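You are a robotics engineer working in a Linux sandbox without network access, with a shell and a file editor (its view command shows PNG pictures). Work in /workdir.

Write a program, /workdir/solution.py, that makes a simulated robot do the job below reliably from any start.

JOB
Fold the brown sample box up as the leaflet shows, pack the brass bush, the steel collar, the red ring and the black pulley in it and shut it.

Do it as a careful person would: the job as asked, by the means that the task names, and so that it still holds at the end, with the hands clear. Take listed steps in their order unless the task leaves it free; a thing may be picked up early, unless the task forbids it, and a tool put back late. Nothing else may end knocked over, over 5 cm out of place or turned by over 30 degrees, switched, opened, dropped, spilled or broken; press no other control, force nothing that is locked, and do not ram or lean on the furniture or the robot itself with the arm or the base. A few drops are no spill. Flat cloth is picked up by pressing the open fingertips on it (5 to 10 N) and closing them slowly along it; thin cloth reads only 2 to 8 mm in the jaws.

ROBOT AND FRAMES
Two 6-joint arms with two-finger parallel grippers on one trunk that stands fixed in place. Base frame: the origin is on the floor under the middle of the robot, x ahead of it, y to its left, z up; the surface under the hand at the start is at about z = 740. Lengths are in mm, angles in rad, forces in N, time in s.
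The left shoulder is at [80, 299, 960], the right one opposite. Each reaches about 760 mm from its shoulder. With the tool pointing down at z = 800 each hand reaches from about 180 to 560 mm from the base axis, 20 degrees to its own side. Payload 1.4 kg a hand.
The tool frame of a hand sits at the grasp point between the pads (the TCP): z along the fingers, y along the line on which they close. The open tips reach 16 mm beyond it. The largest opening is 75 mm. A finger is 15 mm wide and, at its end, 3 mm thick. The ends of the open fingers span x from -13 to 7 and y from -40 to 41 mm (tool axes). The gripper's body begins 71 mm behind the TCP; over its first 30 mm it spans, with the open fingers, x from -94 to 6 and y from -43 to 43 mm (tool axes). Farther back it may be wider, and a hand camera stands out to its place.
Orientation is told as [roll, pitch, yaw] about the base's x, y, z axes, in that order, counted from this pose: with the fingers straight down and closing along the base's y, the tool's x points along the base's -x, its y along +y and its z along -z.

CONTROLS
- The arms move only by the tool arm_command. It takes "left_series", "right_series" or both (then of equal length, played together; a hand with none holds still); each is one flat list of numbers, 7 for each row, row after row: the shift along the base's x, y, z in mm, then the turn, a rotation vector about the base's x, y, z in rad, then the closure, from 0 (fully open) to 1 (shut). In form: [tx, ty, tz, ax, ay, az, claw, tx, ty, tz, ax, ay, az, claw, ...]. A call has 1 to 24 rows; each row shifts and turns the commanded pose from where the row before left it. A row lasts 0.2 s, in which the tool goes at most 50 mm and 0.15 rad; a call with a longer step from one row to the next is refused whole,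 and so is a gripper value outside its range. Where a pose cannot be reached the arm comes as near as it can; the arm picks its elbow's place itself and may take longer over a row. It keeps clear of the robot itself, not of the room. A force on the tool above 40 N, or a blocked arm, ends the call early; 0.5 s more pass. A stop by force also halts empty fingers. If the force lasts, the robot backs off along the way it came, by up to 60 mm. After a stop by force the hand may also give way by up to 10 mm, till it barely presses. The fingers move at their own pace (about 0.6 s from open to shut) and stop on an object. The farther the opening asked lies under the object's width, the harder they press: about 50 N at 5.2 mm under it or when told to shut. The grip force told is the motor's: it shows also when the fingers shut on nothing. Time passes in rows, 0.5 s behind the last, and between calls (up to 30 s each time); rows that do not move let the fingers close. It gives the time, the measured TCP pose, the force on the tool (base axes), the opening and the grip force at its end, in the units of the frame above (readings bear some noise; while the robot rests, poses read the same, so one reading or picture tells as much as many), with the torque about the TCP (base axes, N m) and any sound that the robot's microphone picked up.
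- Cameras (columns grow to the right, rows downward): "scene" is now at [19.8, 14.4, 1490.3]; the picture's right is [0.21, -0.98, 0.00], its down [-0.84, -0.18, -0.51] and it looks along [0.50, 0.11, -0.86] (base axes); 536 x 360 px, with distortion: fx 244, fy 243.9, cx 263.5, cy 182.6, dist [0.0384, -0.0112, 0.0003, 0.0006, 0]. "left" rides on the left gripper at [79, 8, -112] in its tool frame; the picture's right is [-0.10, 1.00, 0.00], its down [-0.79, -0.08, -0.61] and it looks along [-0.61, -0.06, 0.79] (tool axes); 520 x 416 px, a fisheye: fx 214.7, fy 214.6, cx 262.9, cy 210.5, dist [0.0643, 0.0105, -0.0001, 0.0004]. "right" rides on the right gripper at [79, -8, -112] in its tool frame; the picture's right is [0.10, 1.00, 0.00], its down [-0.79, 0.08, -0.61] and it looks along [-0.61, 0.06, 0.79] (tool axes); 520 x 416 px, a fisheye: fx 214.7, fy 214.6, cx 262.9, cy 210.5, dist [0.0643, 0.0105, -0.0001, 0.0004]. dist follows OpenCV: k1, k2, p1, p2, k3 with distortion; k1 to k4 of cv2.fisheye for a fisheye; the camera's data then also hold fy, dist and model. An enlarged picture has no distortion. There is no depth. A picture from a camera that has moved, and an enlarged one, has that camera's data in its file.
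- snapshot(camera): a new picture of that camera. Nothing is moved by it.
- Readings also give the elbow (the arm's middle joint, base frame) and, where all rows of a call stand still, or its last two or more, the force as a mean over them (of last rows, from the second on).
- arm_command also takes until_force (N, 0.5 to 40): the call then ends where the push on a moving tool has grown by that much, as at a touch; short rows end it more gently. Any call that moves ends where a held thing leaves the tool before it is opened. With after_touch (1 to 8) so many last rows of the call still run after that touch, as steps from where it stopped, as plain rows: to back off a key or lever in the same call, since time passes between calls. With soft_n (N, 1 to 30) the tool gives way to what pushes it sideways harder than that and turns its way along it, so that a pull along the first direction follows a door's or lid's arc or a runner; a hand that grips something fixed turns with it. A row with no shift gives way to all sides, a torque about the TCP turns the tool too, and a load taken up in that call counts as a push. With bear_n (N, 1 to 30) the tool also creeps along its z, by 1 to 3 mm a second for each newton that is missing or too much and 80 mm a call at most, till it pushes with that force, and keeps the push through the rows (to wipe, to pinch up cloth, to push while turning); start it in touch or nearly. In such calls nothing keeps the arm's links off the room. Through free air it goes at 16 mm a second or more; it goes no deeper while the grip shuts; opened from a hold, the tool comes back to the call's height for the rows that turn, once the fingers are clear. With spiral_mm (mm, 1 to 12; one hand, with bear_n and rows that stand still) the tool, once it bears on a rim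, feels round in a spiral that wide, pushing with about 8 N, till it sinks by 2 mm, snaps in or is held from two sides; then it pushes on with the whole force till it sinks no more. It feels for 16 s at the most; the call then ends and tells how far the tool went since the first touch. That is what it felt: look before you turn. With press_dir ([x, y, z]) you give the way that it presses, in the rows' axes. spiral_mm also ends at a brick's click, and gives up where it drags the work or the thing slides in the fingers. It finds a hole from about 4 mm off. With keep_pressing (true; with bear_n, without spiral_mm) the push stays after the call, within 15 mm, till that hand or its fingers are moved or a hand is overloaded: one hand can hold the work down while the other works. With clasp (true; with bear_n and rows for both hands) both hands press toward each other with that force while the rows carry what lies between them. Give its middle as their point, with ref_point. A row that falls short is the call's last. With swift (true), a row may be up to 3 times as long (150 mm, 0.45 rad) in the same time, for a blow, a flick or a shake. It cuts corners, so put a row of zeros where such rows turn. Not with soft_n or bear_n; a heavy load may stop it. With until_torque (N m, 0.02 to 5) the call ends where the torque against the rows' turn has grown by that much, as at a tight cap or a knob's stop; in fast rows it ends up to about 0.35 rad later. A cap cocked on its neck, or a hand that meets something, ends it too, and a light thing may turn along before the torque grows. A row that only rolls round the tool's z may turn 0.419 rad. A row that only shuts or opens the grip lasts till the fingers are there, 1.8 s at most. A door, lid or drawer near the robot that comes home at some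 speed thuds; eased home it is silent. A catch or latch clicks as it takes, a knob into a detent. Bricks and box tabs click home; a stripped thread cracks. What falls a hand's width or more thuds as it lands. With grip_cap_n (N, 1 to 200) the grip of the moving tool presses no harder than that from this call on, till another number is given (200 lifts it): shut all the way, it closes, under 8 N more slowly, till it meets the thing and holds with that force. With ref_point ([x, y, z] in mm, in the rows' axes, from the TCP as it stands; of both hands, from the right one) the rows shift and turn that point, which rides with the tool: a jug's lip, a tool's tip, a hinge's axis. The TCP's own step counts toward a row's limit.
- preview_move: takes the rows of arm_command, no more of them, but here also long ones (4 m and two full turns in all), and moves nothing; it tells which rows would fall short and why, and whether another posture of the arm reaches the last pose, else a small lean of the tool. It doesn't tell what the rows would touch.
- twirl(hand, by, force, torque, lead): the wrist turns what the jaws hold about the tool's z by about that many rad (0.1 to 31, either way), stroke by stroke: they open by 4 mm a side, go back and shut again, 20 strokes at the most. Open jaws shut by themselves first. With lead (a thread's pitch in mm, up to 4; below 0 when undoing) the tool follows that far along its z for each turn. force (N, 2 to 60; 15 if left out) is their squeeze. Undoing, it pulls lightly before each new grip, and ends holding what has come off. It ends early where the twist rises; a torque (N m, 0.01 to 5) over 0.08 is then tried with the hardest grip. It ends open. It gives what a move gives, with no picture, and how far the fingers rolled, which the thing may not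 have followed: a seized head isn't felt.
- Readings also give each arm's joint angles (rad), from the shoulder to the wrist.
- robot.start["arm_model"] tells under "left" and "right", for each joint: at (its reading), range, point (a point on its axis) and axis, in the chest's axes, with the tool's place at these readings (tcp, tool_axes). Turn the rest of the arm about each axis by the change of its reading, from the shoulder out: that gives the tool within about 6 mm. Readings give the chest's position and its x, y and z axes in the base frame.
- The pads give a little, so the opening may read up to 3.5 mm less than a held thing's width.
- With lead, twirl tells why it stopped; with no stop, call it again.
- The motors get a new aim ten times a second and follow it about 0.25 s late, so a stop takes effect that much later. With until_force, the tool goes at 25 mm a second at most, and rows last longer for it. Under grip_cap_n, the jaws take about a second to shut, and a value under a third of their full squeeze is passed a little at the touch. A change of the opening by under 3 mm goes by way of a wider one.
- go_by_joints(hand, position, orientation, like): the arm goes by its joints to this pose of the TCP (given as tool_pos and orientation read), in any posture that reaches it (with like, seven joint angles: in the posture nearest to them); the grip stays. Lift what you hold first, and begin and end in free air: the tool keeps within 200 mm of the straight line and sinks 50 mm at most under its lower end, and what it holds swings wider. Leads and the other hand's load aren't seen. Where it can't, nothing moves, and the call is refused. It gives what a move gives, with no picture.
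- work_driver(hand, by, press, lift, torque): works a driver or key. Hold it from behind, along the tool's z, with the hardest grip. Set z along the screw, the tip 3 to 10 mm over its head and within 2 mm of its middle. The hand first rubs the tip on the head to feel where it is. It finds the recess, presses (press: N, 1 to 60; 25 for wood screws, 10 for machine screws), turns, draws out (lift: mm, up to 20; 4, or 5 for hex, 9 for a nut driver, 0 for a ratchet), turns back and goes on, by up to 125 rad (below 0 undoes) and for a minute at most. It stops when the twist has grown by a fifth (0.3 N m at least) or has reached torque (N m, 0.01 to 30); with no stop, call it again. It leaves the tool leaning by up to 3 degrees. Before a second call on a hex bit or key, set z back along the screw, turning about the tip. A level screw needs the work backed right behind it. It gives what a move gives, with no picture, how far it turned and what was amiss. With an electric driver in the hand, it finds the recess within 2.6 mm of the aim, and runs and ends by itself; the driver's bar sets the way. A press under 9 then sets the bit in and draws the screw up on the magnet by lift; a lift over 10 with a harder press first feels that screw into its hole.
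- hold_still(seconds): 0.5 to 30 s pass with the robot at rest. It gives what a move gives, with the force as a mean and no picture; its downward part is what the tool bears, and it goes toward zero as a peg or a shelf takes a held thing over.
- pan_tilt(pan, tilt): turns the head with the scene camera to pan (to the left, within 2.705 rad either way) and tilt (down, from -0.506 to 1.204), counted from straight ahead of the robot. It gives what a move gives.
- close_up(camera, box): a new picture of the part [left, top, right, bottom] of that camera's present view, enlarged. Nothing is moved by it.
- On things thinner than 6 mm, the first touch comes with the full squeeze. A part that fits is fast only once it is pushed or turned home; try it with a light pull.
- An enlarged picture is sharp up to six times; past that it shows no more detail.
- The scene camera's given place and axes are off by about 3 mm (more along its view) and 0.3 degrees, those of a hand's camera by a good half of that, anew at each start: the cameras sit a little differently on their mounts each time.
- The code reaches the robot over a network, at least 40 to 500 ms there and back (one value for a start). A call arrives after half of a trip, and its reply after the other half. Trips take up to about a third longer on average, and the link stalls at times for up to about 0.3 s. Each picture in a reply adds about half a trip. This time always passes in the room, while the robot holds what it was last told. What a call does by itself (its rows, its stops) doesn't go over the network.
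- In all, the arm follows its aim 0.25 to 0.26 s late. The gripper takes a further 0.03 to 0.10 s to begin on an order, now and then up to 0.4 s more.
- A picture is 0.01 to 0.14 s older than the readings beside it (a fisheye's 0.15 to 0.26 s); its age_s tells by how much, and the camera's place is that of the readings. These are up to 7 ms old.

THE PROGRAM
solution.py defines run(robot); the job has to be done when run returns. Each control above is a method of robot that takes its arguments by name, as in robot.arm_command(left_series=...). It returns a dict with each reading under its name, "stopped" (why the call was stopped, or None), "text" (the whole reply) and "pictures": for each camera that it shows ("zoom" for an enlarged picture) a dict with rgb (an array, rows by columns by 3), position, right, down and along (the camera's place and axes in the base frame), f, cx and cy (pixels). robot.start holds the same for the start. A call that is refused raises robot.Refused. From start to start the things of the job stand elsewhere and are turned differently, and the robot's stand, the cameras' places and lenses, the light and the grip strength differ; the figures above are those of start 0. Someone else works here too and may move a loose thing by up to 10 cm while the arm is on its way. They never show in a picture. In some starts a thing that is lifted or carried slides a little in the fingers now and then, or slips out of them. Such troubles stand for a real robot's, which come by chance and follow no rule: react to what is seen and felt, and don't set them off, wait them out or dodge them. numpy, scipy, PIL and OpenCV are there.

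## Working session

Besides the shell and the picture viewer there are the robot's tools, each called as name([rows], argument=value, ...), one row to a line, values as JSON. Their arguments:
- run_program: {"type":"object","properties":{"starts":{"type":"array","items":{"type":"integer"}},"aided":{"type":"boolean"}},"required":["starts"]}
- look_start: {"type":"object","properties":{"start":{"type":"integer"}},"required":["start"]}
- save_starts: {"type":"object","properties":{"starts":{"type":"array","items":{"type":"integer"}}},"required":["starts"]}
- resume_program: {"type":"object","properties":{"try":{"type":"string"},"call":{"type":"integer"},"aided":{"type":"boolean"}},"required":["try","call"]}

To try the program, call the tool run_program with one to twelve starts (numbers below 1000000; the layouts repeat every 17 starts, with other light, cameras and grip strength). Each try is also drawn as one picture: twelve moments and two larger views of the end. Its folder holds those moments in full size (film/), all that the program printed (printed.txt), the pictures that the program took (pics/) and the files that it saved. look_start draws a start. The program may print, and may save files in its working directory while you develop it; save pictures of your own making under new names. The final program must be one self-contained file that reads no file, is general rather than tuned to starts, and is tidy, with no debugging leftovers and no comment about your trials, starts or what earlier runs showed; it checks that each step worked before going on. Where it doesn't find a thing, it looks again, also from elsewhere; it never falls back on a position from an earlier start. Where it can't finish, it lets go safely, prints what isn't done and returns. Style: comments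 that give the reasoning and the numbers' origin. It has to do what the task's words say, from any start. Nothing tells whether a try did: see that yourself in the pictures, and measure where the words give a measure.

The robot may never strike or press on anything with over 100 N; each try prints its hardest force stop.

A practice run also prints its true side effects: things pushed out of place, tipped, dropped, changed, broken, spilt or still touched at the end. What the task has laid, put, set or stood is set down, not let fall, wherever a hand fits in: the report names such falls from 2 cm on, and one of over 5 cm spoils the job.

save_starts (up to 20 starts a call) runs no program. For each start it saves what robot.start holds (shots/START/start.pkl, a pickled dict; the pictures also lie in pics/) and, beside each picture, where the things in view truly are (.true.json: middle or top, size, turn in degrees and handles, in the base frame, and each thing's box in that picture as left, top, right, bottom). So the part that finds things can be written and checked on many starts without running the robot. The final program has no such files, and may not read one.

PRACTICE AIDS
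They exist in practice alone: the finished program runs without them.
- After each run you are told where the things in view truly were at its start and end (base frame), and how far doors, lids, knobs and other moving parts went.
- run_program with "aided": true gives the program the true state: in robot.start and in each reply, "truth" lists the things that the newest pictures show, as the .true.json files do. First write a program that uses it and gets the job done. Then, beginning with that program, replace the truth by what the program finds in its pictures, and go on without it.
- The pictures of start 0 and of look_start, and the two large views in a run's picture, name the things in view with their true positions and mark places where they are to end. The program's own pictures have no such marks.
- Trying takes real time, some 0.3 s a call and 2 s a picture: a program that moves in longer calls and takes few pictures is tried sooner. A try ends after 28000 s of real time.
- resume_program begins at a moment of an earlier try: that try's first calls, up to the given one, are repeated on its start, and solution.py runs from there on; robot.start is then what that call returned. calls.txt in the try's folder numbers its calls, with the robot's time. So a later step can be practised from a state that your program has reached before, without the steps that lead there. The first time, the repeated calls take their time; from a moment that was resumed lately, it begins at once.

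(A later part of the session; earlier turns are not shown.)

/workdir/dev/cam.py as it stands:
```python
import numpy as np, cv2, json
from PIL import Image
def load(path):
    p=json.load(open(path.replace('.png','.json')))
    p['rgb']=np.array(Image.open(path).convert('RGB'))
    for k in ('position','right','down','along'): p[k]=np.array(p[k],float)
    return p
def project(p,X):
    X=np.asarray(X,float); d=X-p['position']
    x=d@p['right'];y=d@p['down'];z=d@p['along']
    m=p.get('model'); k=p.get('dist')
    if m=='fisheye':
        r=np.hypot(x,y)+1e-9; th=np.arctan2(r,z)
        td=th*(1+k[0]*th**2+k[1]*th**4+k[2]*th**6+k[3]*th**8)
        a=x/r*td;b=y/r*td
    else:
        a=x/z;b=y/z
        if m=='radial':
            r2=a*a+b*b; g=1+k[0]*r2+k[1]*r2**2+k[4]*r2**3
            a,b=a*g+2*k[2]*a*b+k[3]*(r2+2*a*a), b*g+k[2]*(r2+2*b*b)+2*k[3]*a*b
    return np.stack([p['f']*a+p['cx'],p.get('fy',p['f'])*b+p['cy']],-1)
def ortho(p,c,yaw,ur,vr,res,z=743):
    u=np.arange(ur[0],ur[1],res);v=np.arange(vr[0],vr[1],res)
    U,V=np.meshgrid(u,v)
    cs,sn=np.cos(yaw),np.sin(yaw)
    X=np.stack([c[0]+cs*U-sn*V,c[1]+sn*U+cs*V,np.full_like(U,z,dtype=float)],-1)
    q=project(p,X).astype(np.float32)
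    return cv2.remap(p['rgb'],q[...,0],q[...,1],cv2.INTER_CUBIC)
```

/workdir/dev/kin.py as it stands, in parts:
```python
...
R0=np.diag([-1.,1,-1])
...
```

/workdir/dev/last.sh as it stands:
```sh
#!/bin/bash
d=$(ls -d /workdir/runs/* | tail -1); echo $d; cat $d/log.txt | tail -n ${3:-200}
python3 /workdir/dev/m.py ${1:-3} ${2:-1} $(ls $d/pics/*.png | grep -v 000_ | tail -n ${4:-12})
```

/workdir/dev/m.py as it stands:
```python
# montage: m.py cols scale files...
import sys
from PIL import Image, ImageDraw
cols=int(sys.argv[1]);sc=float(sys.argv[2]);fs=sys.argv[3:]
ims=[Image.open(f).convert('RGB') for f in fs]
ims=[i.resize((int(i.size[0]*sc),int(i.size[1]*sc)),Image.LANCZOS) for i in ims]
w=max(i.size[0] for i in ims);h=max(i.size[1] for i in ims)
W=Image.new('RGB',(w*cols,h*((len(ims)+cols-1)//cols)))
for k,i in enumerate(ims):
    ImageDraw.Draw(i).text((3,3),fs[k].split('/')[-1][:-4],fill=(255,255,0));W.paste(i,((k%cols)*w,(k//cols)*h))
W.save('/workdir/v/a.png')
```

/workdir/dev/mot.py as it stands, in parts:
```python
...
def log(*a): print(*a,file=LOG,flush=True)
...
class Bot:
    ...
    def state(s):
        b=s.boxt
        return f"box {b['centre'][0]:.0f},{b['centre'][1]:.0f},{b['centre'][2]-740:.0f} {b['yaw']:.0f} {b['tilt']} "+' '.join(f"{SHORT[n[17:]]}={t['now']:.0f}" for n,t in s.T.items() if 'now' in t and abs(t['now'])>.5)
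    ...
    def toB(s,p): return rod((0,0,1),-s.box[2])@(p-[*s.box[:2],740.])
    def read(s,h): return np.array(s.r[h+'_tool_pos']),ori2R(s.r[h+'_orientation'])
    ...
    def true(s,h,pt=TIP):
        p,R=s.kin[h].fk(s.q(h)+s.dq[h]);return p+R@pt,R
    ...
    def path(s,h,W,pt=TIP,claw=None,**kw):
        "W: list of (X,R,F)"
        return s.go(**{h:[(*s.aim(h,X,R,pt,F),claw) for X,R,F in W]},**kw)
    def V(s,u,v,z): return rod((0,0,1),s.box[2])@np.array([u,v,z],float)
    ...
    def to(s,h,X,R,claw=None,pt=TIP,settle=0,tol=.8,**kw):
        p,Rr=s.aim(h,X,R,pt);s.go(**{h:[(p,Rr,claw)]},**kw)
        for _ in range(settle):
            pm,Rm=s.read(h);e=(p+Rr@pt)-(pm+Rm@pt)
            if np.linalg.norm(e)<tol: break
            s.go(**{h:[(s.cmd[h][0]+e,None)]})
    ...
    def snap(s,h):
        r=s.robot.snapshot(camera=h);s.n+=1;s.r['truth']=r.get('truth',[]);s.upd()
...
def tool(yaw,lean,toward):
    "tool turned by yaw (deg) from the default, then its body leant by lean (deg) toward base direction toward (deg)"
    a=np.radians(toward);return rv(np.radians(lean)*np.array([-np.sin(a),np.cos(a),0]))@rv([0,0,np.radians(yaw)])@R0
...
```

run_program(starts=[0], aided=true)

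```text
start 0: the program ran to its end; ended at 84 s after 58 calls; force stops 0; side effects: sample box is still touched; picture: runs/012_start0/film.png
truly, at the start (base frame, mm): brown sample box middle [463.0, 143.0, 741.0], turned 170.0 degrees; brass bush middle [308.0, 502.0, 750.0], turned 49.0 degrees; brown sample box inside top [463.0, 141.0, 743.0], turned 170.0 degrees; steel collar middle [524.0, -161.0, 748.0], turned 71.0 degrees; red ring middle [423.0, -233.0, 749.0], turned 56.0 degrees; black pulley middle [324.0, 431.0, 749.0], turned 2.0 degrees; brown sample box right lid wing middle [325.0, -35.0, 741.0], turned to 0.0 degrees (shut 90.0, open 0.0); brown sample box right front ear middle [367.0, 264.0, 741.0], turned to -0.0 degrees (shut 90.0, open 0.0); brown sample box right back ear middle [332.0, 64.0, 741.0], turned to 0.0 degrees (shut 90.0, open 0.0); brown sample box right side middle [349.0, 163.0, 741.0], turned to 0.0 degrees (shut 90.0, open 0.0); brown sample box lid middle [429.0, -50.0, 741.0], turned to 0.0 degrees (shut 90.0, open 0.0); brown sample box lid flap middle [413.0, -140.0, 741.0], turned to 0.0 degrees (shut 90.0, open 0.0); brown sample box wall top middle [485.0, 269.0, 741.0], turned to -0.0 degrees (shut 90.0, open 0.0); brown sample box front wall middle [480.0, 242.0, 741.0], turned to -0.0 degrees (shut 90.0, open 0.0); brown sample box inner wall middle [490.0, 296.0, 741.0], turned to 0.0 degrees (shut 90.0, open 0.0); brown sample box back wall middle [446.0, 44.0, 741.0], turned to -0.0 degrees (shut 90.0, open 0.0)
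truly, at the end (base frame, mm): brown sample box middle [468.0, 141.0, 741.0], turned 168.0 degrees; brass bush middle [308.0, 502.0, 750.0], turned 49.0 degrees; brown sample box inside top [468.0, 140.0, 743.0], turned 168.0 degrees; steel collar middle [524.0, -161.0, 748.0], turned 71.0 degrees; black pulley middle [324.0, 431.0, 749.0], turned 2.0 degrees; brown sample box back wall middle [447.0, 43.0, 741.0], turned to 0.1 degrees (shut 90.0, open 0.0); brown sample box right side middle [355.0, 166.0, 741.0], turned to 0.1 degrees (shut 90.0, open 0.0); brown sample box right front ear middle [377.0, 266.0, 742.0], turned to 0.1 degrees (shut 90.0, open 0.0); brown sample box right back ear middle [334.0, 68.0, 742.0], turned to 0.2 degrees (shut 90.0, open 0.0); brown sample box left back ear middle [560.0, 19.0, 742.0], turned to 0.1 degrees (shut 90.0, open 0.0); brown sample box left side middle [581.0, 117.0, 742.0], turned to 0.1 degrees (shut 90.0, open 0.0); brown sample box front wall middle [489.0, 240.0, 742.0], turned to 0.2 degrees (shut 90.0, open 0.0); brown sample box lid middle [427.0, -51.0, 742.0], turned to -0.1 degrees (shut 90.0, open 0.0); brown sample box wall top middle [495.0, 267.0, 742.0], turned to 0.0 degrees (shut 90.0, open 0.0); brown sample box inner wall middle [501.0, 293.0, 742.0], turned to 0.0 degrees (shut 90.0, open 0.0); brown sample box right lid wing middle [323.0, -31.0, 742.0], turned to -0.0 degrees (shut 90.0, open 0.0)
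truly, parts that move: brown sample box right lid wing turns from 90 (shut) to 0 (open) degrees: 0 at the start, 0 to 0 on the way, -0 at the end; brown sample box right front ear turns from 90 (shut) to 0 (open) degrees: -0 at the start, -0 to 0.1 on the way, 0.1 at the end; brown sample box right back ear turns from 90 (shut) to 0 (open) degrees: 0 at the start, 0 to 0.2 on the way, 0.2 at the end; brown sample box right side turns from 90 (shut) to 0 (open) degrees: 0 at the start, -0.1 to 1.2 on the way, 0.1 at the end; brown sample box lid turns from 90 (shut) to 0 (open) degrees: 0 at the start, -0.2 to 0 on the way, -0.1 at the end; brown sample box lid flap turns from 90 (shut) to 0 (open) degrees: 0 at the start, 0 to 0 on the way, 0 at the end; brown sample box wall top turns from 90 (shut) to 0 (open) degrees: -0 at the start, -0 to -0 on the way, 0 at the end; brown sample box front wall turns from 90 (shut) to 0 (open) degrees: -0 at the start, -0 to 0.2 on the way, 0.2 at the end
```

```bash
cd /workdir; dev/last.sh 3 0.8
```

```text
/workdir/runs/012_start0
lean 9 N 6 z0 2.8
13  l tip [138.  -27.1   3.8] cmd- [-45.7  13.1  16.7] F [ 5.6 -0.6  3.5] w 75.0 box 463,143,1 170 0 
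14  l tip [125.1 -25.1  36.1] cmd- [ 2.2  0.1 -3.6] F [ 0.7 -0.9 -0.2] w 75.0 box 463,143,1 170 0 s+=1
15  l tip [149.1 -26.1  49.3] cmd- [1.  1.  0.8] F [-1.6  0.2 -0.1] w 75.0 box 463,143,1 170 0 s+=1
lean 9 N 4 z0 3.0
23  l tip [138.6 -25.3   3.3] cmd- [-30.1   8.    8.7] F [ 4.4 -0.3  3.1] w 75.0 box 463,143,1 170 0 
24  l tip [123.3 -23.7  38.5] cmd- [ 1.2 -1.3 -2.6] F [ 0.8  0.2 -0.2] w 75.0 box 463,143,1 170 0 s+=1
25  l tip [149.  -25.4  51.1] cmd- [ 1.1  0.3 -0.9] F [-1.6  1.  -0.3] w 75.0 box 463,143,1 170 0 s+=1
lean 9 N 8 z0 2.9
33  l tip [136.7 -27.    3.9] cmd- [-60.4  16.   25.9] F [ 8.6 -0.9  4.2] w 75.0 box 463,143,1 170 0 
34  l tip [128.4 -22.9  36.3] cmd- [-1.1 -0.6 -0.3] F [0.2 0.7 1.3] w 75.0 box 465,142,1 169 0 
35  l tip [150.5 -25.   49.2] cmd- [-0.5 -0.2  0.9] F [-1.5 -0.2 -1.1] w 75.0 box 465,142,1 169 0 
lean 20 N 6 z0 4.4
42  l tip [137.  -25.3   5.7] cmd- [-37.9  11.1  19.8] F [ 8.4 -1.1  3.9] w 75.0 box 465,142,1 169 0 
43  l tip [124.4 -24.5  38.4] cmd- [ 0.  -0.6 -1. ] F [ 0.7  1.6 -0.2] w 75.0 box 465,142,1 169 0 s+=1
44  l tip [150.6 -26.6  48.6] cmd- [-0.5  1.6  1.4] F [-1.6  1.4 -1.1] w 75.0 box 465,142,1 169 0 s+=1
lean 35 N 6 z0 4.2
53  l tip [137.4 -23.9   6.7] cmd- [-25.   11.8  18.2] F [ 6.3 -0.5  3.2] w 75.0 box 467,142,1 168 0 
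54  l tip [127.  -24.2  37.3] cmd- [-1.3 -1.5 -0. ] F [ 0.6 -0.3 -0.4] w 75.0 box 468,141,1 168 0 
55  l tip [151.9 -26.   47.5] cmd- [-1.9  1.   2.4] F [-0.9  0.1 -2.5] w 75.0 box 468,141,1 168 0 
```

```bash
cd /workdir
cat > solution.py <<'E'
import numpy as np, os, sys, pickle
sys.path.insert(0,'/workdir/dev')
from mot import *
def lift(b,h,hinge,out,L,lean,N,T,nm,angs,yaw):
    B=b.B;V=b.V;out=np.array([*out,0.]);hinge=np.array([*hinge,0.]);o=V(*out)
    Rf=tool(yaw,lean,np.degrees(np.arctan2(o[1],o[0])))
    pt=np.array([0,37.5*np.sign(Rf[:,1]@o),16]);Z=np.array([0,0,1.])
    P=lambda r,z:B(*(hinge+out*r+Z*z))
    b.to(h,P(L+6,30),Rf,0,pt);b.to(h,P(L+6,10),Rf,0,pt,settle=2)
    b.path(h,[(P(L+6,2),Rf,-3*Z)],pt,step=3)
    z0=b.toB(b.true(h,pt)[0])[2]
    b.path(h,[(P(L,z0),Rf,-4*o-2.5*Z),(P(L,z0),Rf,-N*o-2*Z)],pt,step=6)
    r0=(b.toB(b.true(h,pt)[0])-hinge)@out
    log(nm,'lean',lean,'N',N,'z0',round(z0,1),'r0',round(r0,1),b.state());res=[]
    for a in angs:
        c,s=np.cos(np.radians(a)),np.sin(np.radians(a));t=T*min(1,a/6)
        b.path(h,[(P(r0*c,z0+r0*s),Rf,-N*(c*o+s*Z)+t*(c*Z-s*o))],pt,step=6)
        p=b.toB(b.true(h,pt)[0])-hinge;F=np.array(b.r[h+'_force']);an=b.T['brown sample box '+nm]['now']
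        res.append(f"({np.hypot(p@out,p[2]-z0):.1f},{np.degrees(np.arctan2(p[2]-z0,p@out)):.1f}|{F@(c*o+s*Z):.1f},{F@(c*Z-s*o):.1f}|{an:.1f})")
        if np.hypot(p@out,p[2]-z0)<L-8: break
    log(' '.join(res))
    b.path(h,[(P((r0+3)*c,z0+(r0+3)*s),Rf,None),(P(L+10,z0+(r0+3)*s),Rf,None)],pt,step=10);log(b.state())
def run(robot):
    b=Bot(robot);B=b.B;V=b.V;y0=np.degrees(b.box[2])-180
    b.to('left',[300,380,900],R0,0)
    Rh=tool(y0+20,30,y0-110)
    b.to('right',B(30,60,60),Rh,1);b.to('right',B(30,60,12),Rh,settle=2)
    b.path('right',[(B(30,60,5),Rh,[0,0,-2]),(B(30,60,3),Rh,V(2,0,-16))],step=4);b.snap('left')
    A=(0,2,4,6,9,12,15,18,22,26,30,35,40,45,50,55,60)
    for k in range(3):
        lift(b,'left',(91.5,-25),(1,0),48,8,6,2,'right side',A,y0-90)
        if b.T['brown sample box right side']['now']>10: break
    b.to('left',B(140,-100,90),R0)
    if b.T['brown sample box right side']['now']<10:
      for k in range(2):
        lift(b,'left',(111,-73.5),(0,-1),60,8,3,.7,'right front ear',A,y0)
        if b.T['brown sample box right front ear']['now']>10: break
    robot.hold_still(seconds=10);b.snap('left');log(b.state())
E
```

```text
(no output)
```

run_program(starts=[0], aided=true)

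```text
start 0: the program ran to its end; ended at 101 s after 67 calls; force stops 0; side effects: sample box is still touched; picture: runs/013_start0/film.png
truly, at the start (base frame, mm): brown sample box middle [463.0, 143.0, 741.0], turned 170.0 degrees; brass bush middle [308.0, 502.0, 750.0], turned 49.0 degrees; brown sample box inside top [463.0, 141.0, 743.0], turned 170.0 degrees; steel collar middle [524.0, -161.0, 748.0], turned 71.0 degrees; red ring middle [423.0, -233.0, 749.0], turned 56.0 degrees; black pulley middle [324.0, 431.0, 749.0], turned 2.0 degrees; brown sample box right lid wing middle [325.0, -35.0, 741.0], turned to 0.0 degrees (shut 90.0, open 0.0); brown sample box right front ear middle [367.0, 264.0, 741.0], turned to -0.0 degrees (shut 90.0, open 0.0); brown sample box right back ear middle [332.0, 64.0, 741.0], turned to 0.0 degrees (shut 90.0, open 0.0); brown sample box right side middle [349.0, 163.0, 741.0], turned to 0.0 degrees (shut 90.0, open 0.0); brown sample box lid middle [429.0, -50.0, 741.0], turned to 0.0 degrees (shut 90.0, open 0.0); brown sample box lid flap middle [413.0, -140.0, 741.0], turned to 0.0 degrees (shut 90.0, open 0.0); brown sample box wall top middle [485.0, 269.0, 741.0], turned to -0.0 degrees (shut 90.0, open 0.0); brown sample box front wall middle [480.0, 242.0, 741.0], turned to -0.0 degrees (shut 90.0, open 0.0); brown sample box inner wall middle [490.0, 296.0, 741.0], turned to 0.0 degrees (shut 90.0, open 0.0); brown sample box back wall middle [446.0, 44.0, 741.0], turned to -0.0 degrees (shut 90.0, open 0.0)
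truly, at the end (base frame, mm): brown sample box middle [464.0, 142.0, 741.0], turned 169.0 degrees; brass bush middle [308.0, 502.0, 750.0], turned 49.0 degrees; brown sample box inside top [464.0, 140.0, 743.0], turned 169.0 degrees; steel collar middle [524.0, -161.0, 748.0], turned 71.0 degrees; red ring middle [423.0, -233.0, 749.0], turned 56.0 degrees; black pulley middle [324.0, 431.0, 749.0], turned 2.0 degrees; brown sample box right front ear middle [370.0, 264.0, 742.0], turned to -0.0 degrees (shut 90.0, open 0.0); brown sample box back wall middle [446.0, 43.0, 741.0], turned to 0.1 degrees (shut 90.0, open 0.0); brown sample box right back ear middle [332.0, 65.0, 742.0], turned to 0.3 degrees (shut 90.0, open 0.0); brown sample box front wall middle [483.0, 241.0, 742.0], turned to -0.0 degrees (shut 90.0, open 0.0); brown sample box wall top middle [488.0, 268.0, 742.0], turned to -0.0 degrees (shut 90.0, open 0.0); brown sample box right side middle [351.0, 164.0, 741.0], turned to 0.1 degrees (shut 90.0, open 0.0); brown sample box inner wall middle [493.0, 294.0, 742.0], turned to -0.0 degrees (shut 90.0, open 0.0); brown sample box lid middle [428.0, -51.0, 742.0], turned to -0.1 degrees (shut 90.0, open 0.0); brown sample box right lid wing middle [324.0, -34.0, 742.0], turned to 0.0 degrees (shut 90.0, open 0.0); brown sample box left back ear middle [559.0, 22.0, 742.0], turned to 0.1 degrees (shut 90.0, open 0.0)
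truly, parts that move: brown sample box right lid wing turns from 90 (shut) to 0 (open) degrees: 0 at the start, 0 to 0 on the way, 0 at the end; brown sample box right front ear turns from 90 (shut) to 0 (open) degrees: -0 at the start, -0 to 0.1 on the way, -0 at the end; brown sample box right back ear turns from 90 (shut) to 0 (open) degrees: 0 at the start, 0 to 0.3 on the way, 0.3 at the end; brown sample box right side turns from 90 (shut) to 0 (open) degrees: 0 at the start, 0 to 0.8 on the way, 0.1 at the end; brown sample box lid turns from 90 (shut) to 0 (open) degrees: 0 at the start, -0.2 to 0 on the way, -0.1 at the end; brown sample box lid flap turns from 90 (shut) to 0 (open) degrees: 0 at the start, 0 to 0 on the way, 0 at the end; brown sample box wall top turns from 90 (shut) to 0 (open) degrees: -0 at the start, -0 to -0 on the way, -0 at the end; brown sample box front wall turns from 90 (shut) to 0 (open) degrees: -0 at the start, -0 to -0 on the way, -0 at the end
```

```bash
cd /workdir; dev/last.sh 3 0.8
```

```text
/workdir/runs/013_start0
right side lean 8 N 6 z0 2.4 r0 46.3 box 463,143,1 170 0 
   > left hand out of reach, approached as far as the arm can: row 1 (row 1: the arm would meet the other arm; short by 4.0 mm and 0.0 rad)
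   > left hand out of reach, approached as far as the arm can: row 1 (row 1: the arm would meet the other arm; short by 6.0 mm and 0.017 rad)
   > left hand out of reach, approached as far as the arm can: row 1 (row 1: the arm would meet the other arm; short by 6.0 mm and 0.017 rad)
   > left hand out of reach, approached as far as the arm can: row 1 (row 1: the arm would meet the other arm; short by 6.0 mm and 0.017 rad)
   > left hand out of reach, approached as far as the arm can: row 1 (row 1: the arm would meet the other arm; short by 6.0 mm and 0.017 rad)
   > left hand out of reach, approached as far as the arm can: row 1 (row 1: the arm would meet the other arm; short by 5.0 mm and 0.017 rad)
   > left hand out of reach, approached as far as the arm can: row 1 (row 1: the arm would meet the other arm; short by 6.0 mm and 0.017 rad)
   > left hand out of reach, approached as far as the arm can: row 1 (row 1: the arm would meet the other arm; short by 6.0 mm and 0.017 rad)
   > left hand out of reach, approached as far as the arm can: row 1 (row 1: the arm would meet the other arm; short by 5.0 mm and 0.017 rad)
   > left hand out of reach, approached as far as the arm can: row 1 (row 1: the arm would meet the other arm; short by 6.0 mm and 0.017 rad)
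   > left hand out of reach, approached as far as the arm can: row 1 (row 1: the arm would meet the other arm; short by 5.0 mm and 0.017 rad)
   > left hand out of reach, approached as far as the arm can: row 1 (row 1: the arm would meet the other arm; short by 6.0 mm and 0.017 rad)
   > left hand out of reach, approached as far as the arm can: row 1 (row 1: the arm would meet the other arm; short by 6.0 mm and 0.017 rad)
   > left hand out of reach, approached as far as the arm can: row 1 (row 1: the arm would meet the other arm; short by 5.0 mm and 0.017 rad)
(45.6,2.5|4.8,0.2|0.1) (45.4,2.9|5.7,-0.7|0.2) (46.3,3.1|4.5,-1.2|0.2) (46.3,3.1|5.2,-0.9|0.2) (46.3,3.1|5.4,-2.1|0.3) (46.3,3.1|4.9,-1.5|0.3) (46.2,3.0|4.6,-2.3|0.4) (46.1,3.2|5.0,-2.8|0.4) (46.0,3.2|3.6,-3.2|0.5) (46.0,3.3|3.9,-2.3|0.5) (46.4,3.3|3.8,-3.3|0.5) (46.3,3.3|3.0,-3.1|0.6) (46.2,3.2|2.5,-4.4|0.6) (46.2,3.0|2.7,-4.2|0.7) (46.1,3.2|2.0,-4.2|0.7) (46.0,3.2|1.1,-4.2|0.7) (45.9,3.3|1.5,-4.4|0.8)
   > left hand out of reach, approached as far as the arm can: row 1 (row 1: the arm would meet the other arm; short by 9.0 mm and 0.0 rad)
box 465,142,1 169 0 s+=1
   > left hand out of reach, approached as far as the arm can: row 3 (row 3: the arm would meet the other arm; short by 6.0 mm and 0.017 rad)
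right side lean 8 N 6 z0 14.4 r0 12.4 box 465,142,1 169 0 
   > left hand out of reach, approached as far as the arm can: row 1 (row 1: the arm would meet the other arm; short by 6.0 mm and 0.0 rad)
(12.4,4.9|3.9,1.3|0.1)
   > left hand out of reach, approached as far as the arm can: row 1 (row 1: the arm would meet the other arm; short by 5.0 mm and 0.07 rad)
box 465,142,1 169 0 
   > left hand out of reach, approached as far as the arm can: row 9 (row 9: the arm would meet the other arm; short by 4.0 mm and 0.017 rad)
right side lean 8 N 6 z0 5.6 r0 24.8 box 465,142,1 169 0 
   > left hand out of reach, approached as far as the arm can: row 1 (row 1: the arm would meet the other arm; short by 6.0 mm and 0.017 rad)
(24.7,2.6|3.8,0.6|0.1)
   > left hand out of reach, approached as far as the arm can: row 1 (row 1: the arm would meet the other arm; short by 5.0 mm and 0.07 rad)
box 465,142,1 169 0 
right front ear lean 8 N 3 z0 9.2 r0 33.7 box 465,142,1 169 0 
(10.9,46.6|0.6,-1.0|0.1)
box 465,142,1 169 0 
right front ear lean 8 N 3 z0 8.9 r0 33.3 box 464,142,1 169 0 
(10.9,47.6|0.3,0.0|-0.0)
box 464,142,1 169 0 
box 464,142,1 169 0 
```

```bash
cd /workdir
python3 - <<'E'
s=open('solution.py').read()
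s=s.replace("Rh=tool(y0+20,30,y0-110)","Rh=tool(y0+20,5,y0-110)").replace("B(30,60,","B(0,100,").replace("V(2,0,-16)","V(1,0,-18)")
open('solution.py','w').write(s)
E
```

```text
(no output)
```

run_program(starts=[0], aided=true)

```text
start 0: the program ran to its end; ended at 125 s after 99 calls; force stops 0; side effects: sample box back is still touched; picture: runs/014_start0/film.png
truly, at the start (base frame, mm): brown sample box middle [463.0, 143.0, 741.0], turned 170.0 degrees; brass bush middle [308.0, 502.0, 750.0], turned 49.0 degrees; brown sample box inside top [463.0, 141.0, 743.0], turned 170.0 degrees; steel collar middle [524.0, -161.0, 748.0], turned 71.0 degrees; red ring middle [423.0, -233.0, 749.0], turned 56.0 degrees; black pulley middle [324.0, 431.0, 749.0], turned 2.0 degrees; brown sample box right lid wing middle [325.0, -35.0, 741.0], turned to 0.0 degrees (shut 90.0, open 0.0); brown sample box right front ear middle [367.0, 264.0, 741.0], turned to -0.0 degrees (shut 90.0, open 0.0); brown sample box right back ear middle [332.0, 64.0, 741.0], turned to 0.0 degrees (shut 90.0, open 0.0); brown sample box right side middle [349.0, 163.0, 741.0], turned to 0.0 degrees (shut 90.0, open 0.0); brown sample box lid middle [429.0, -50.0, 741.0], turned to 0.0 degrees (shut 90.0, open 0.0); brown sample box lid flap middle [413.0, -140.0, 741.0], turned to 0.0 degrees (shut 90.0, open 0.0); brown sample box wall top middle [485.0, 269.0, 741.0], turned to -0.0 degrees (shut 90.0, open 0.0); brown sample box front wall middle [480.0, 242.0, 741.0], turned to -0.0 degrees (shut 90.0, open 0.0); brown sample box inner wall middle [490.0, 296.0, 741.0], turned to 0.0 degrees (shut 90.0, open 0.0); brown sample box back wall middle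 [446.0, 44.0, 741.0], turned to -0.0 degrees (shut 90.0, open 0.0)
truly, at the end (base frame, mm): brown sample box middle [499.0, 127.0, 744.0], turned 156.0 degrees; brown sample box inside top [499.0, 125.0, 746.0], turned 156.0 degrees; steel collar middle [523.0, -167.0, 748.0], turned 78.0 degrees; red ring middle [423.0, -233.0, 749.0], turned 56.0 degrees; black pulley middle [324.0, 431.0, 749.0], turned 2.0 degrees; brown sample box back wall middle [457.0, 35.0, 741.0], turned to 2.2 degrees (shut 90.0, open 0.0); brown sample box right front ear middle [435.0, 264.0, 763.0], turned to 29.8 degrees (shut 90.0, open 0.0); brown sample box lid middle [418.0, -52.0, 742.0], turned to 0.2 degrees (shut 90.0, open 0.0); brown sample box right back ear middle [353.0, 83.0, 742.0], turned to 2.2 degrees (shut 90.0, open 0.0); brown sample box front wall middle [541.0, 218.0, 748.0], turned to -0.5 degrees (shut 90.0, open 0.0); brown sample box wall top middle [552.0, 243.0, 749.0], turned to -0.1 degrees (shut 90.0, open 0.0); brown sample box left back ear middle [563.0, -12.0, 742.0], turned to 2.0 degrees (shut 90.0, open 0.0); brown sample box inner wall middle [564.0, 268.0, 750.0], turned to -0.1 degrees (shut 90.0, open 0.0); brown sample box right side middle [394.0, 175.0, 744.0], turned to 0.0 degrees (shut 90.0, open 0.0); brown sample box right lid wing middle [321.0, -11.0, 742.0], turned to 0.0 degrees (shut 90.0, open 0.0); brown sample box left lid wing middle [512.0, -98.0, 742.0], turned to 0.0 degrees (shut 90.0, open 0.0)
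truly, parts that move: brown sample box right lid wing turns from 90 (shut) to 0 (open) degrees: 0 at the start, 0 to 0 on the way, 0 at the end; brown sample box right front ear turns from 90 (shut) to 0 (open) degrees: -0 at the start, -0.1 to 64.1 on the way, 29.8 at the end; brown sample box right back ear turns from 90 (shut) to 0 (open) degrees: 0 at the start, 0 to 8 on the way, 2.2 at the end; brown sample box right side turns from 90 (shut) to 0 (open) degrees: 0 at the start, -0.1 to 10.2 on the way, 0 at the end; brown sample box lid turns from 90 (shut) to 0 (open) degrees: 0 at the start, 0 to 0.3 on the way, 0.2 at the end; brown sample box lid flap turns from 90 (shut) to 0 (open) degrees: 0 at the start, 0 to 0 on the way, -0 at the end; brown sample box wall top turns from 90 (shut) to 0 (open) degrees: -0 at the start, -0.1 to -0 on the way, -0.1 at the end; brown sample box front wall turns from 90 (shut) to 0 (open) degrees: -0 at the start, -0.5 to -0 on the way, -0.5 at the end
```

```bash
cd /workdir; dev/last.sh 3 0.8 | uniq -w 40
```

```text
/workdir/runs/014_start0
  !! ik right 7 [0.7 1.5 0.  1.5 1.5 0.5]
   > right hand out of reach, approached as far as the arm can: row 1 (row 1: the arm can't take that pose from this posture; short by 7.0 mm and 0.0 rad)
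right side lean 8 N 6 z0 2.7 r0 45.8 box 463,143,1 170 0 
(46.2,2.3|5.7,-0.9|0.1) (46.4,4.4|5.5,0.3|1.3) (46.9,7.9|3.6,-1.5|1.8) (46.9,9.5|6.7,-1.6|2.6) (47.5,11.7|4.0,-2.3|3.1) (47.9,13.7|5.6,-2.0|4.0) (48.4,14.1|6.1,-2.2|4.2) (48.1,15.7|5.5,-2.3|4.8) (48.7,17.2|5.2,-4.3|5.2) (49.2,19.7|5.3,-3.1|5.8) (49.6,21.4|3.7,-4.8|6.5) (51.9,25.5|5.4,-4.7|8.2) (52.3,25.7|4.2,-5.9|8.3) (52.3,25.8|3.3,-5.7|8.3) (52.2,25.8|2.6,-6.7|8.3) (52.2,25.8|2.6,-6.7|8.3) (52.2,25.9|2.2,-6.1|8.3)
box 481,136,2 163 0 
right side lean 8 N 6 z0 2.3 r0 47.0 box 482,135,1 163 0 
(46.8,1.7|6.5,1.9|0.0) (46.4,2.2|6.9,0.4|0.1) (46.4,4.4|5.6,0.0|0.7) (46.9,5.0|6.2,-0.8|1.2) (47.6,7.0|6.5,-1.0|1.7) (48.0,8.3|6.3,-1.7|2.1) (47.8,12.2|5.5,-2.7|3.3) (48.8,12.0|6.4,-2.3|3.7) (48.5,14.2|5.3,-4.2|4.3) (49.3,14.7|5.5,-3.8|4.5) (50.0,18.1|4.9,-3.7|5.6) (28.0,88.7|-0.9,-0.8|0.4)
box 498,128,4 156 2 B=2 be+=2 be-=2
right side lean 8 N 6 z0 2.1 r0 47.6 box 498,128,4 156 2 B=2 be+=2 be-=2
(47.4,1.7|7.0,0.9|0.2) (47.8,1.9|7.3,2.1|0.2) (47.8,2.2|6.1,0.7|0.2) (47.4,2.8|6.0,-1.4|0.2) (47.3,3.1|6.4,-1.7|0.3) (47.3,4.0|8.5,-1.5|0.9) (47.3,5.7|4.9,-2.3|1.7) (46.9,8.0|6.2,-4.5|2.9) (48.1,10.4|5.5,-3.5|4.1) (48.7,13.9|6.8,-4.9|5.6) (48.9,16.3|5.7,-4.6|6.2) (49.3,18.2|3.6,-5.2|7.0) (50.8,21.7|5.4,-6.5|8.3) (51.5,23.1|5.6,-7.3|8.8) (52.8,24.9|4.5,-7.3|9.7) (53.0,25.8|2.9,-6.6|10.2) (52.8,25.9|2.1,-6.5|10.2)
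box 501,127,4 155 2 B=2 be+=2 be-=2 s-=2
right front ear lean 8 N 3 z0 1.5 r0 59.6 box 500,127,3 155 1 B=1 be+=1 be-=1
(59.3,1.1|3.8,0.5|0.5) (59.6,2.0|2.0,-1.0|1.0) (59.4,4.5|2.3,-1.7|3.2) (59.5,5.8|2.6,0.5|4.3) (59.4,10.1|3.0,-0.9|7.4) (59.7,12.3|2.1,-1.7|9.1) (59.4,15.0|2.3,-0.6|12.1) (59.6,16.7|2.8,-1.3|13.3) (59.8,21.0|2.6,-0.6|17.4) (59.8,25.4|3.5,-0.9|21.5) (59.7,30.2|3.3,-0.6|28.6) (59.7,35.6|2.2,-1.5|34.7) (59.3,40.2|2.1,-1.3|40.2) (58.4,44.5|2.4,-2.2|45.2) (55.4,52.5|1.4,-2.0|54.9) (54.3,57.1|0.3,-0.6|59.5) (54.3,62.6|0.6,-2.1|64.1)
box 499,127,5 155 2 B=2 fe+=30 be+=2 be-=2
box 499,127,4 156 2 B=2 fe+=30 be+=2 be-=2
```

```bash
cd /workdir; ls; ls dev runs; cat solution.py
```

```text
dev
pics
runs
shots
solution.py
start0
v
dev:
__pycache__
boxm.py
cal.pkl
cal1.py
cal2.py
cam.py
kin.py
last.sh
m.py
mot.py
t1.py
t2.py

runs:
002_start0
003_start0
004_start0
005_start0
005_start10
006_start0
007_start0
008_start0
009_start0
010_start0
011_start0
012_start0
013_start0
014_start0
import numpy as np, os, sys, pickle
sys.path.insert(0,'/workdir/dev')
from mot import *
def lift(b,h,hinge,out,L,lean,N,T,nm,angs,yaw):
    B=b.B;V=b.V;out=np.array([*out,0.]);hinge=np.array([*hinge,0.]);o=V(*out)
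    Rf=tool(yaw,lean,np.degrees(np.arctan2(o[1],o[0])))
    pt=np.array([0,37.5*np.sign(Rf[:,1]@o),16]);Z=np.array([0,0,1.])
    P=lambda r,z:B(*(hinge+out*r+Z*z))
    b.to(h,P(L+6,30),Rf,0,pt);b.to(h,P(L+6,10),Rf,0,pt,settle=2)
    b.path(h,[(P(L+6,2),Rf,-3*Z)],pt,step=3)
    z0=b.toB(b.true(h,pt)[0])[2]
    b.path(h,[(P(L,z0),Rf,-4*o-2.5*Z),(P(L,z0),Rf,-N*o-2*Z)],pt,step=6)
    r0=(b.toB(b.true(h,pt)[0])-hinge)@out
    log(nm,'lean',lean,'N',N,'z0',round(z0,1),'r0',round(r0,1),b.state());res=[]
    for a in angs:
        c,s=np.cos(np.radians(a)),np.sin(np.radians(a));t=T*min(1,a/6)
        b.path(h,[(P(r0*c,z0+r0*s),Rf,-N*(c*o+s*Z)+t*(c*Z-s*o))],pt,step=6)
        p=b.toB(b.true(h,pt)[0])-hinge;F=np.array(b.r[h+'_force']);an=b.T['brown sample box '+nm]['now']
        res.append(f"({np.hypot(p@out,p[2]-z0):.1f},{np.degrees(np.arctan2(p[2]-z0,p@out)):.1f}|{F@(c*o+s*Z):.1f},{F@(c*Z-s*o):.1f}|{an:.1f})")
        if np.hypot(p@out,p[2]-z0)<L-8: break
    log(' '.join(res))
    b.path(h,[(P((r0+3)*c,z0+(r0+3)*s),Rf,None),(P(L+10,z0+(r0+3)*s),Rf,None)],pt,step=10);log(b.state())
def run(robot):
    b=Bot(robot);B=b.B;V=b.V;y0=np.degrees(b.box[2])-180
    b.to('left',[300,380,900],R0,0)
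    Rh=tool(y0+20,5,y0-110)
    b.to('right',B(0,100,60),Rh,1);b.to('right',B(0,100,12),Rh,settle=2)
    b.path('right',[(B(0,100,5),Rh,[0,0,-2]),(B(0,100,3),Rh,V(1,0,-18))],step=4);b.snap('left')
    A=(0,2,4,6,9,12,15,18,22,26,30,35,40,45,50,55,60)
    for k in range(3):
        lift(b,'left',(91.5,-25),(1,0),48,8,6,2,'right side',A,y0-90)
        if b.T['brown sample box right side']['now']>10: break
    b.to('left',B(140,-100,90),R0)
    if b.T['brown sample box right side']['now']<10:
      for k in range(2):
        lift(b,'left',(111,-73.5),(0,-1),60,8,3,.7,'right front ear',A,y0)
        if b.T['brown sample box right front ear']['now']>10: break
    robot.hold_still(seconds=10);b.snap('left');log(b.state())
```

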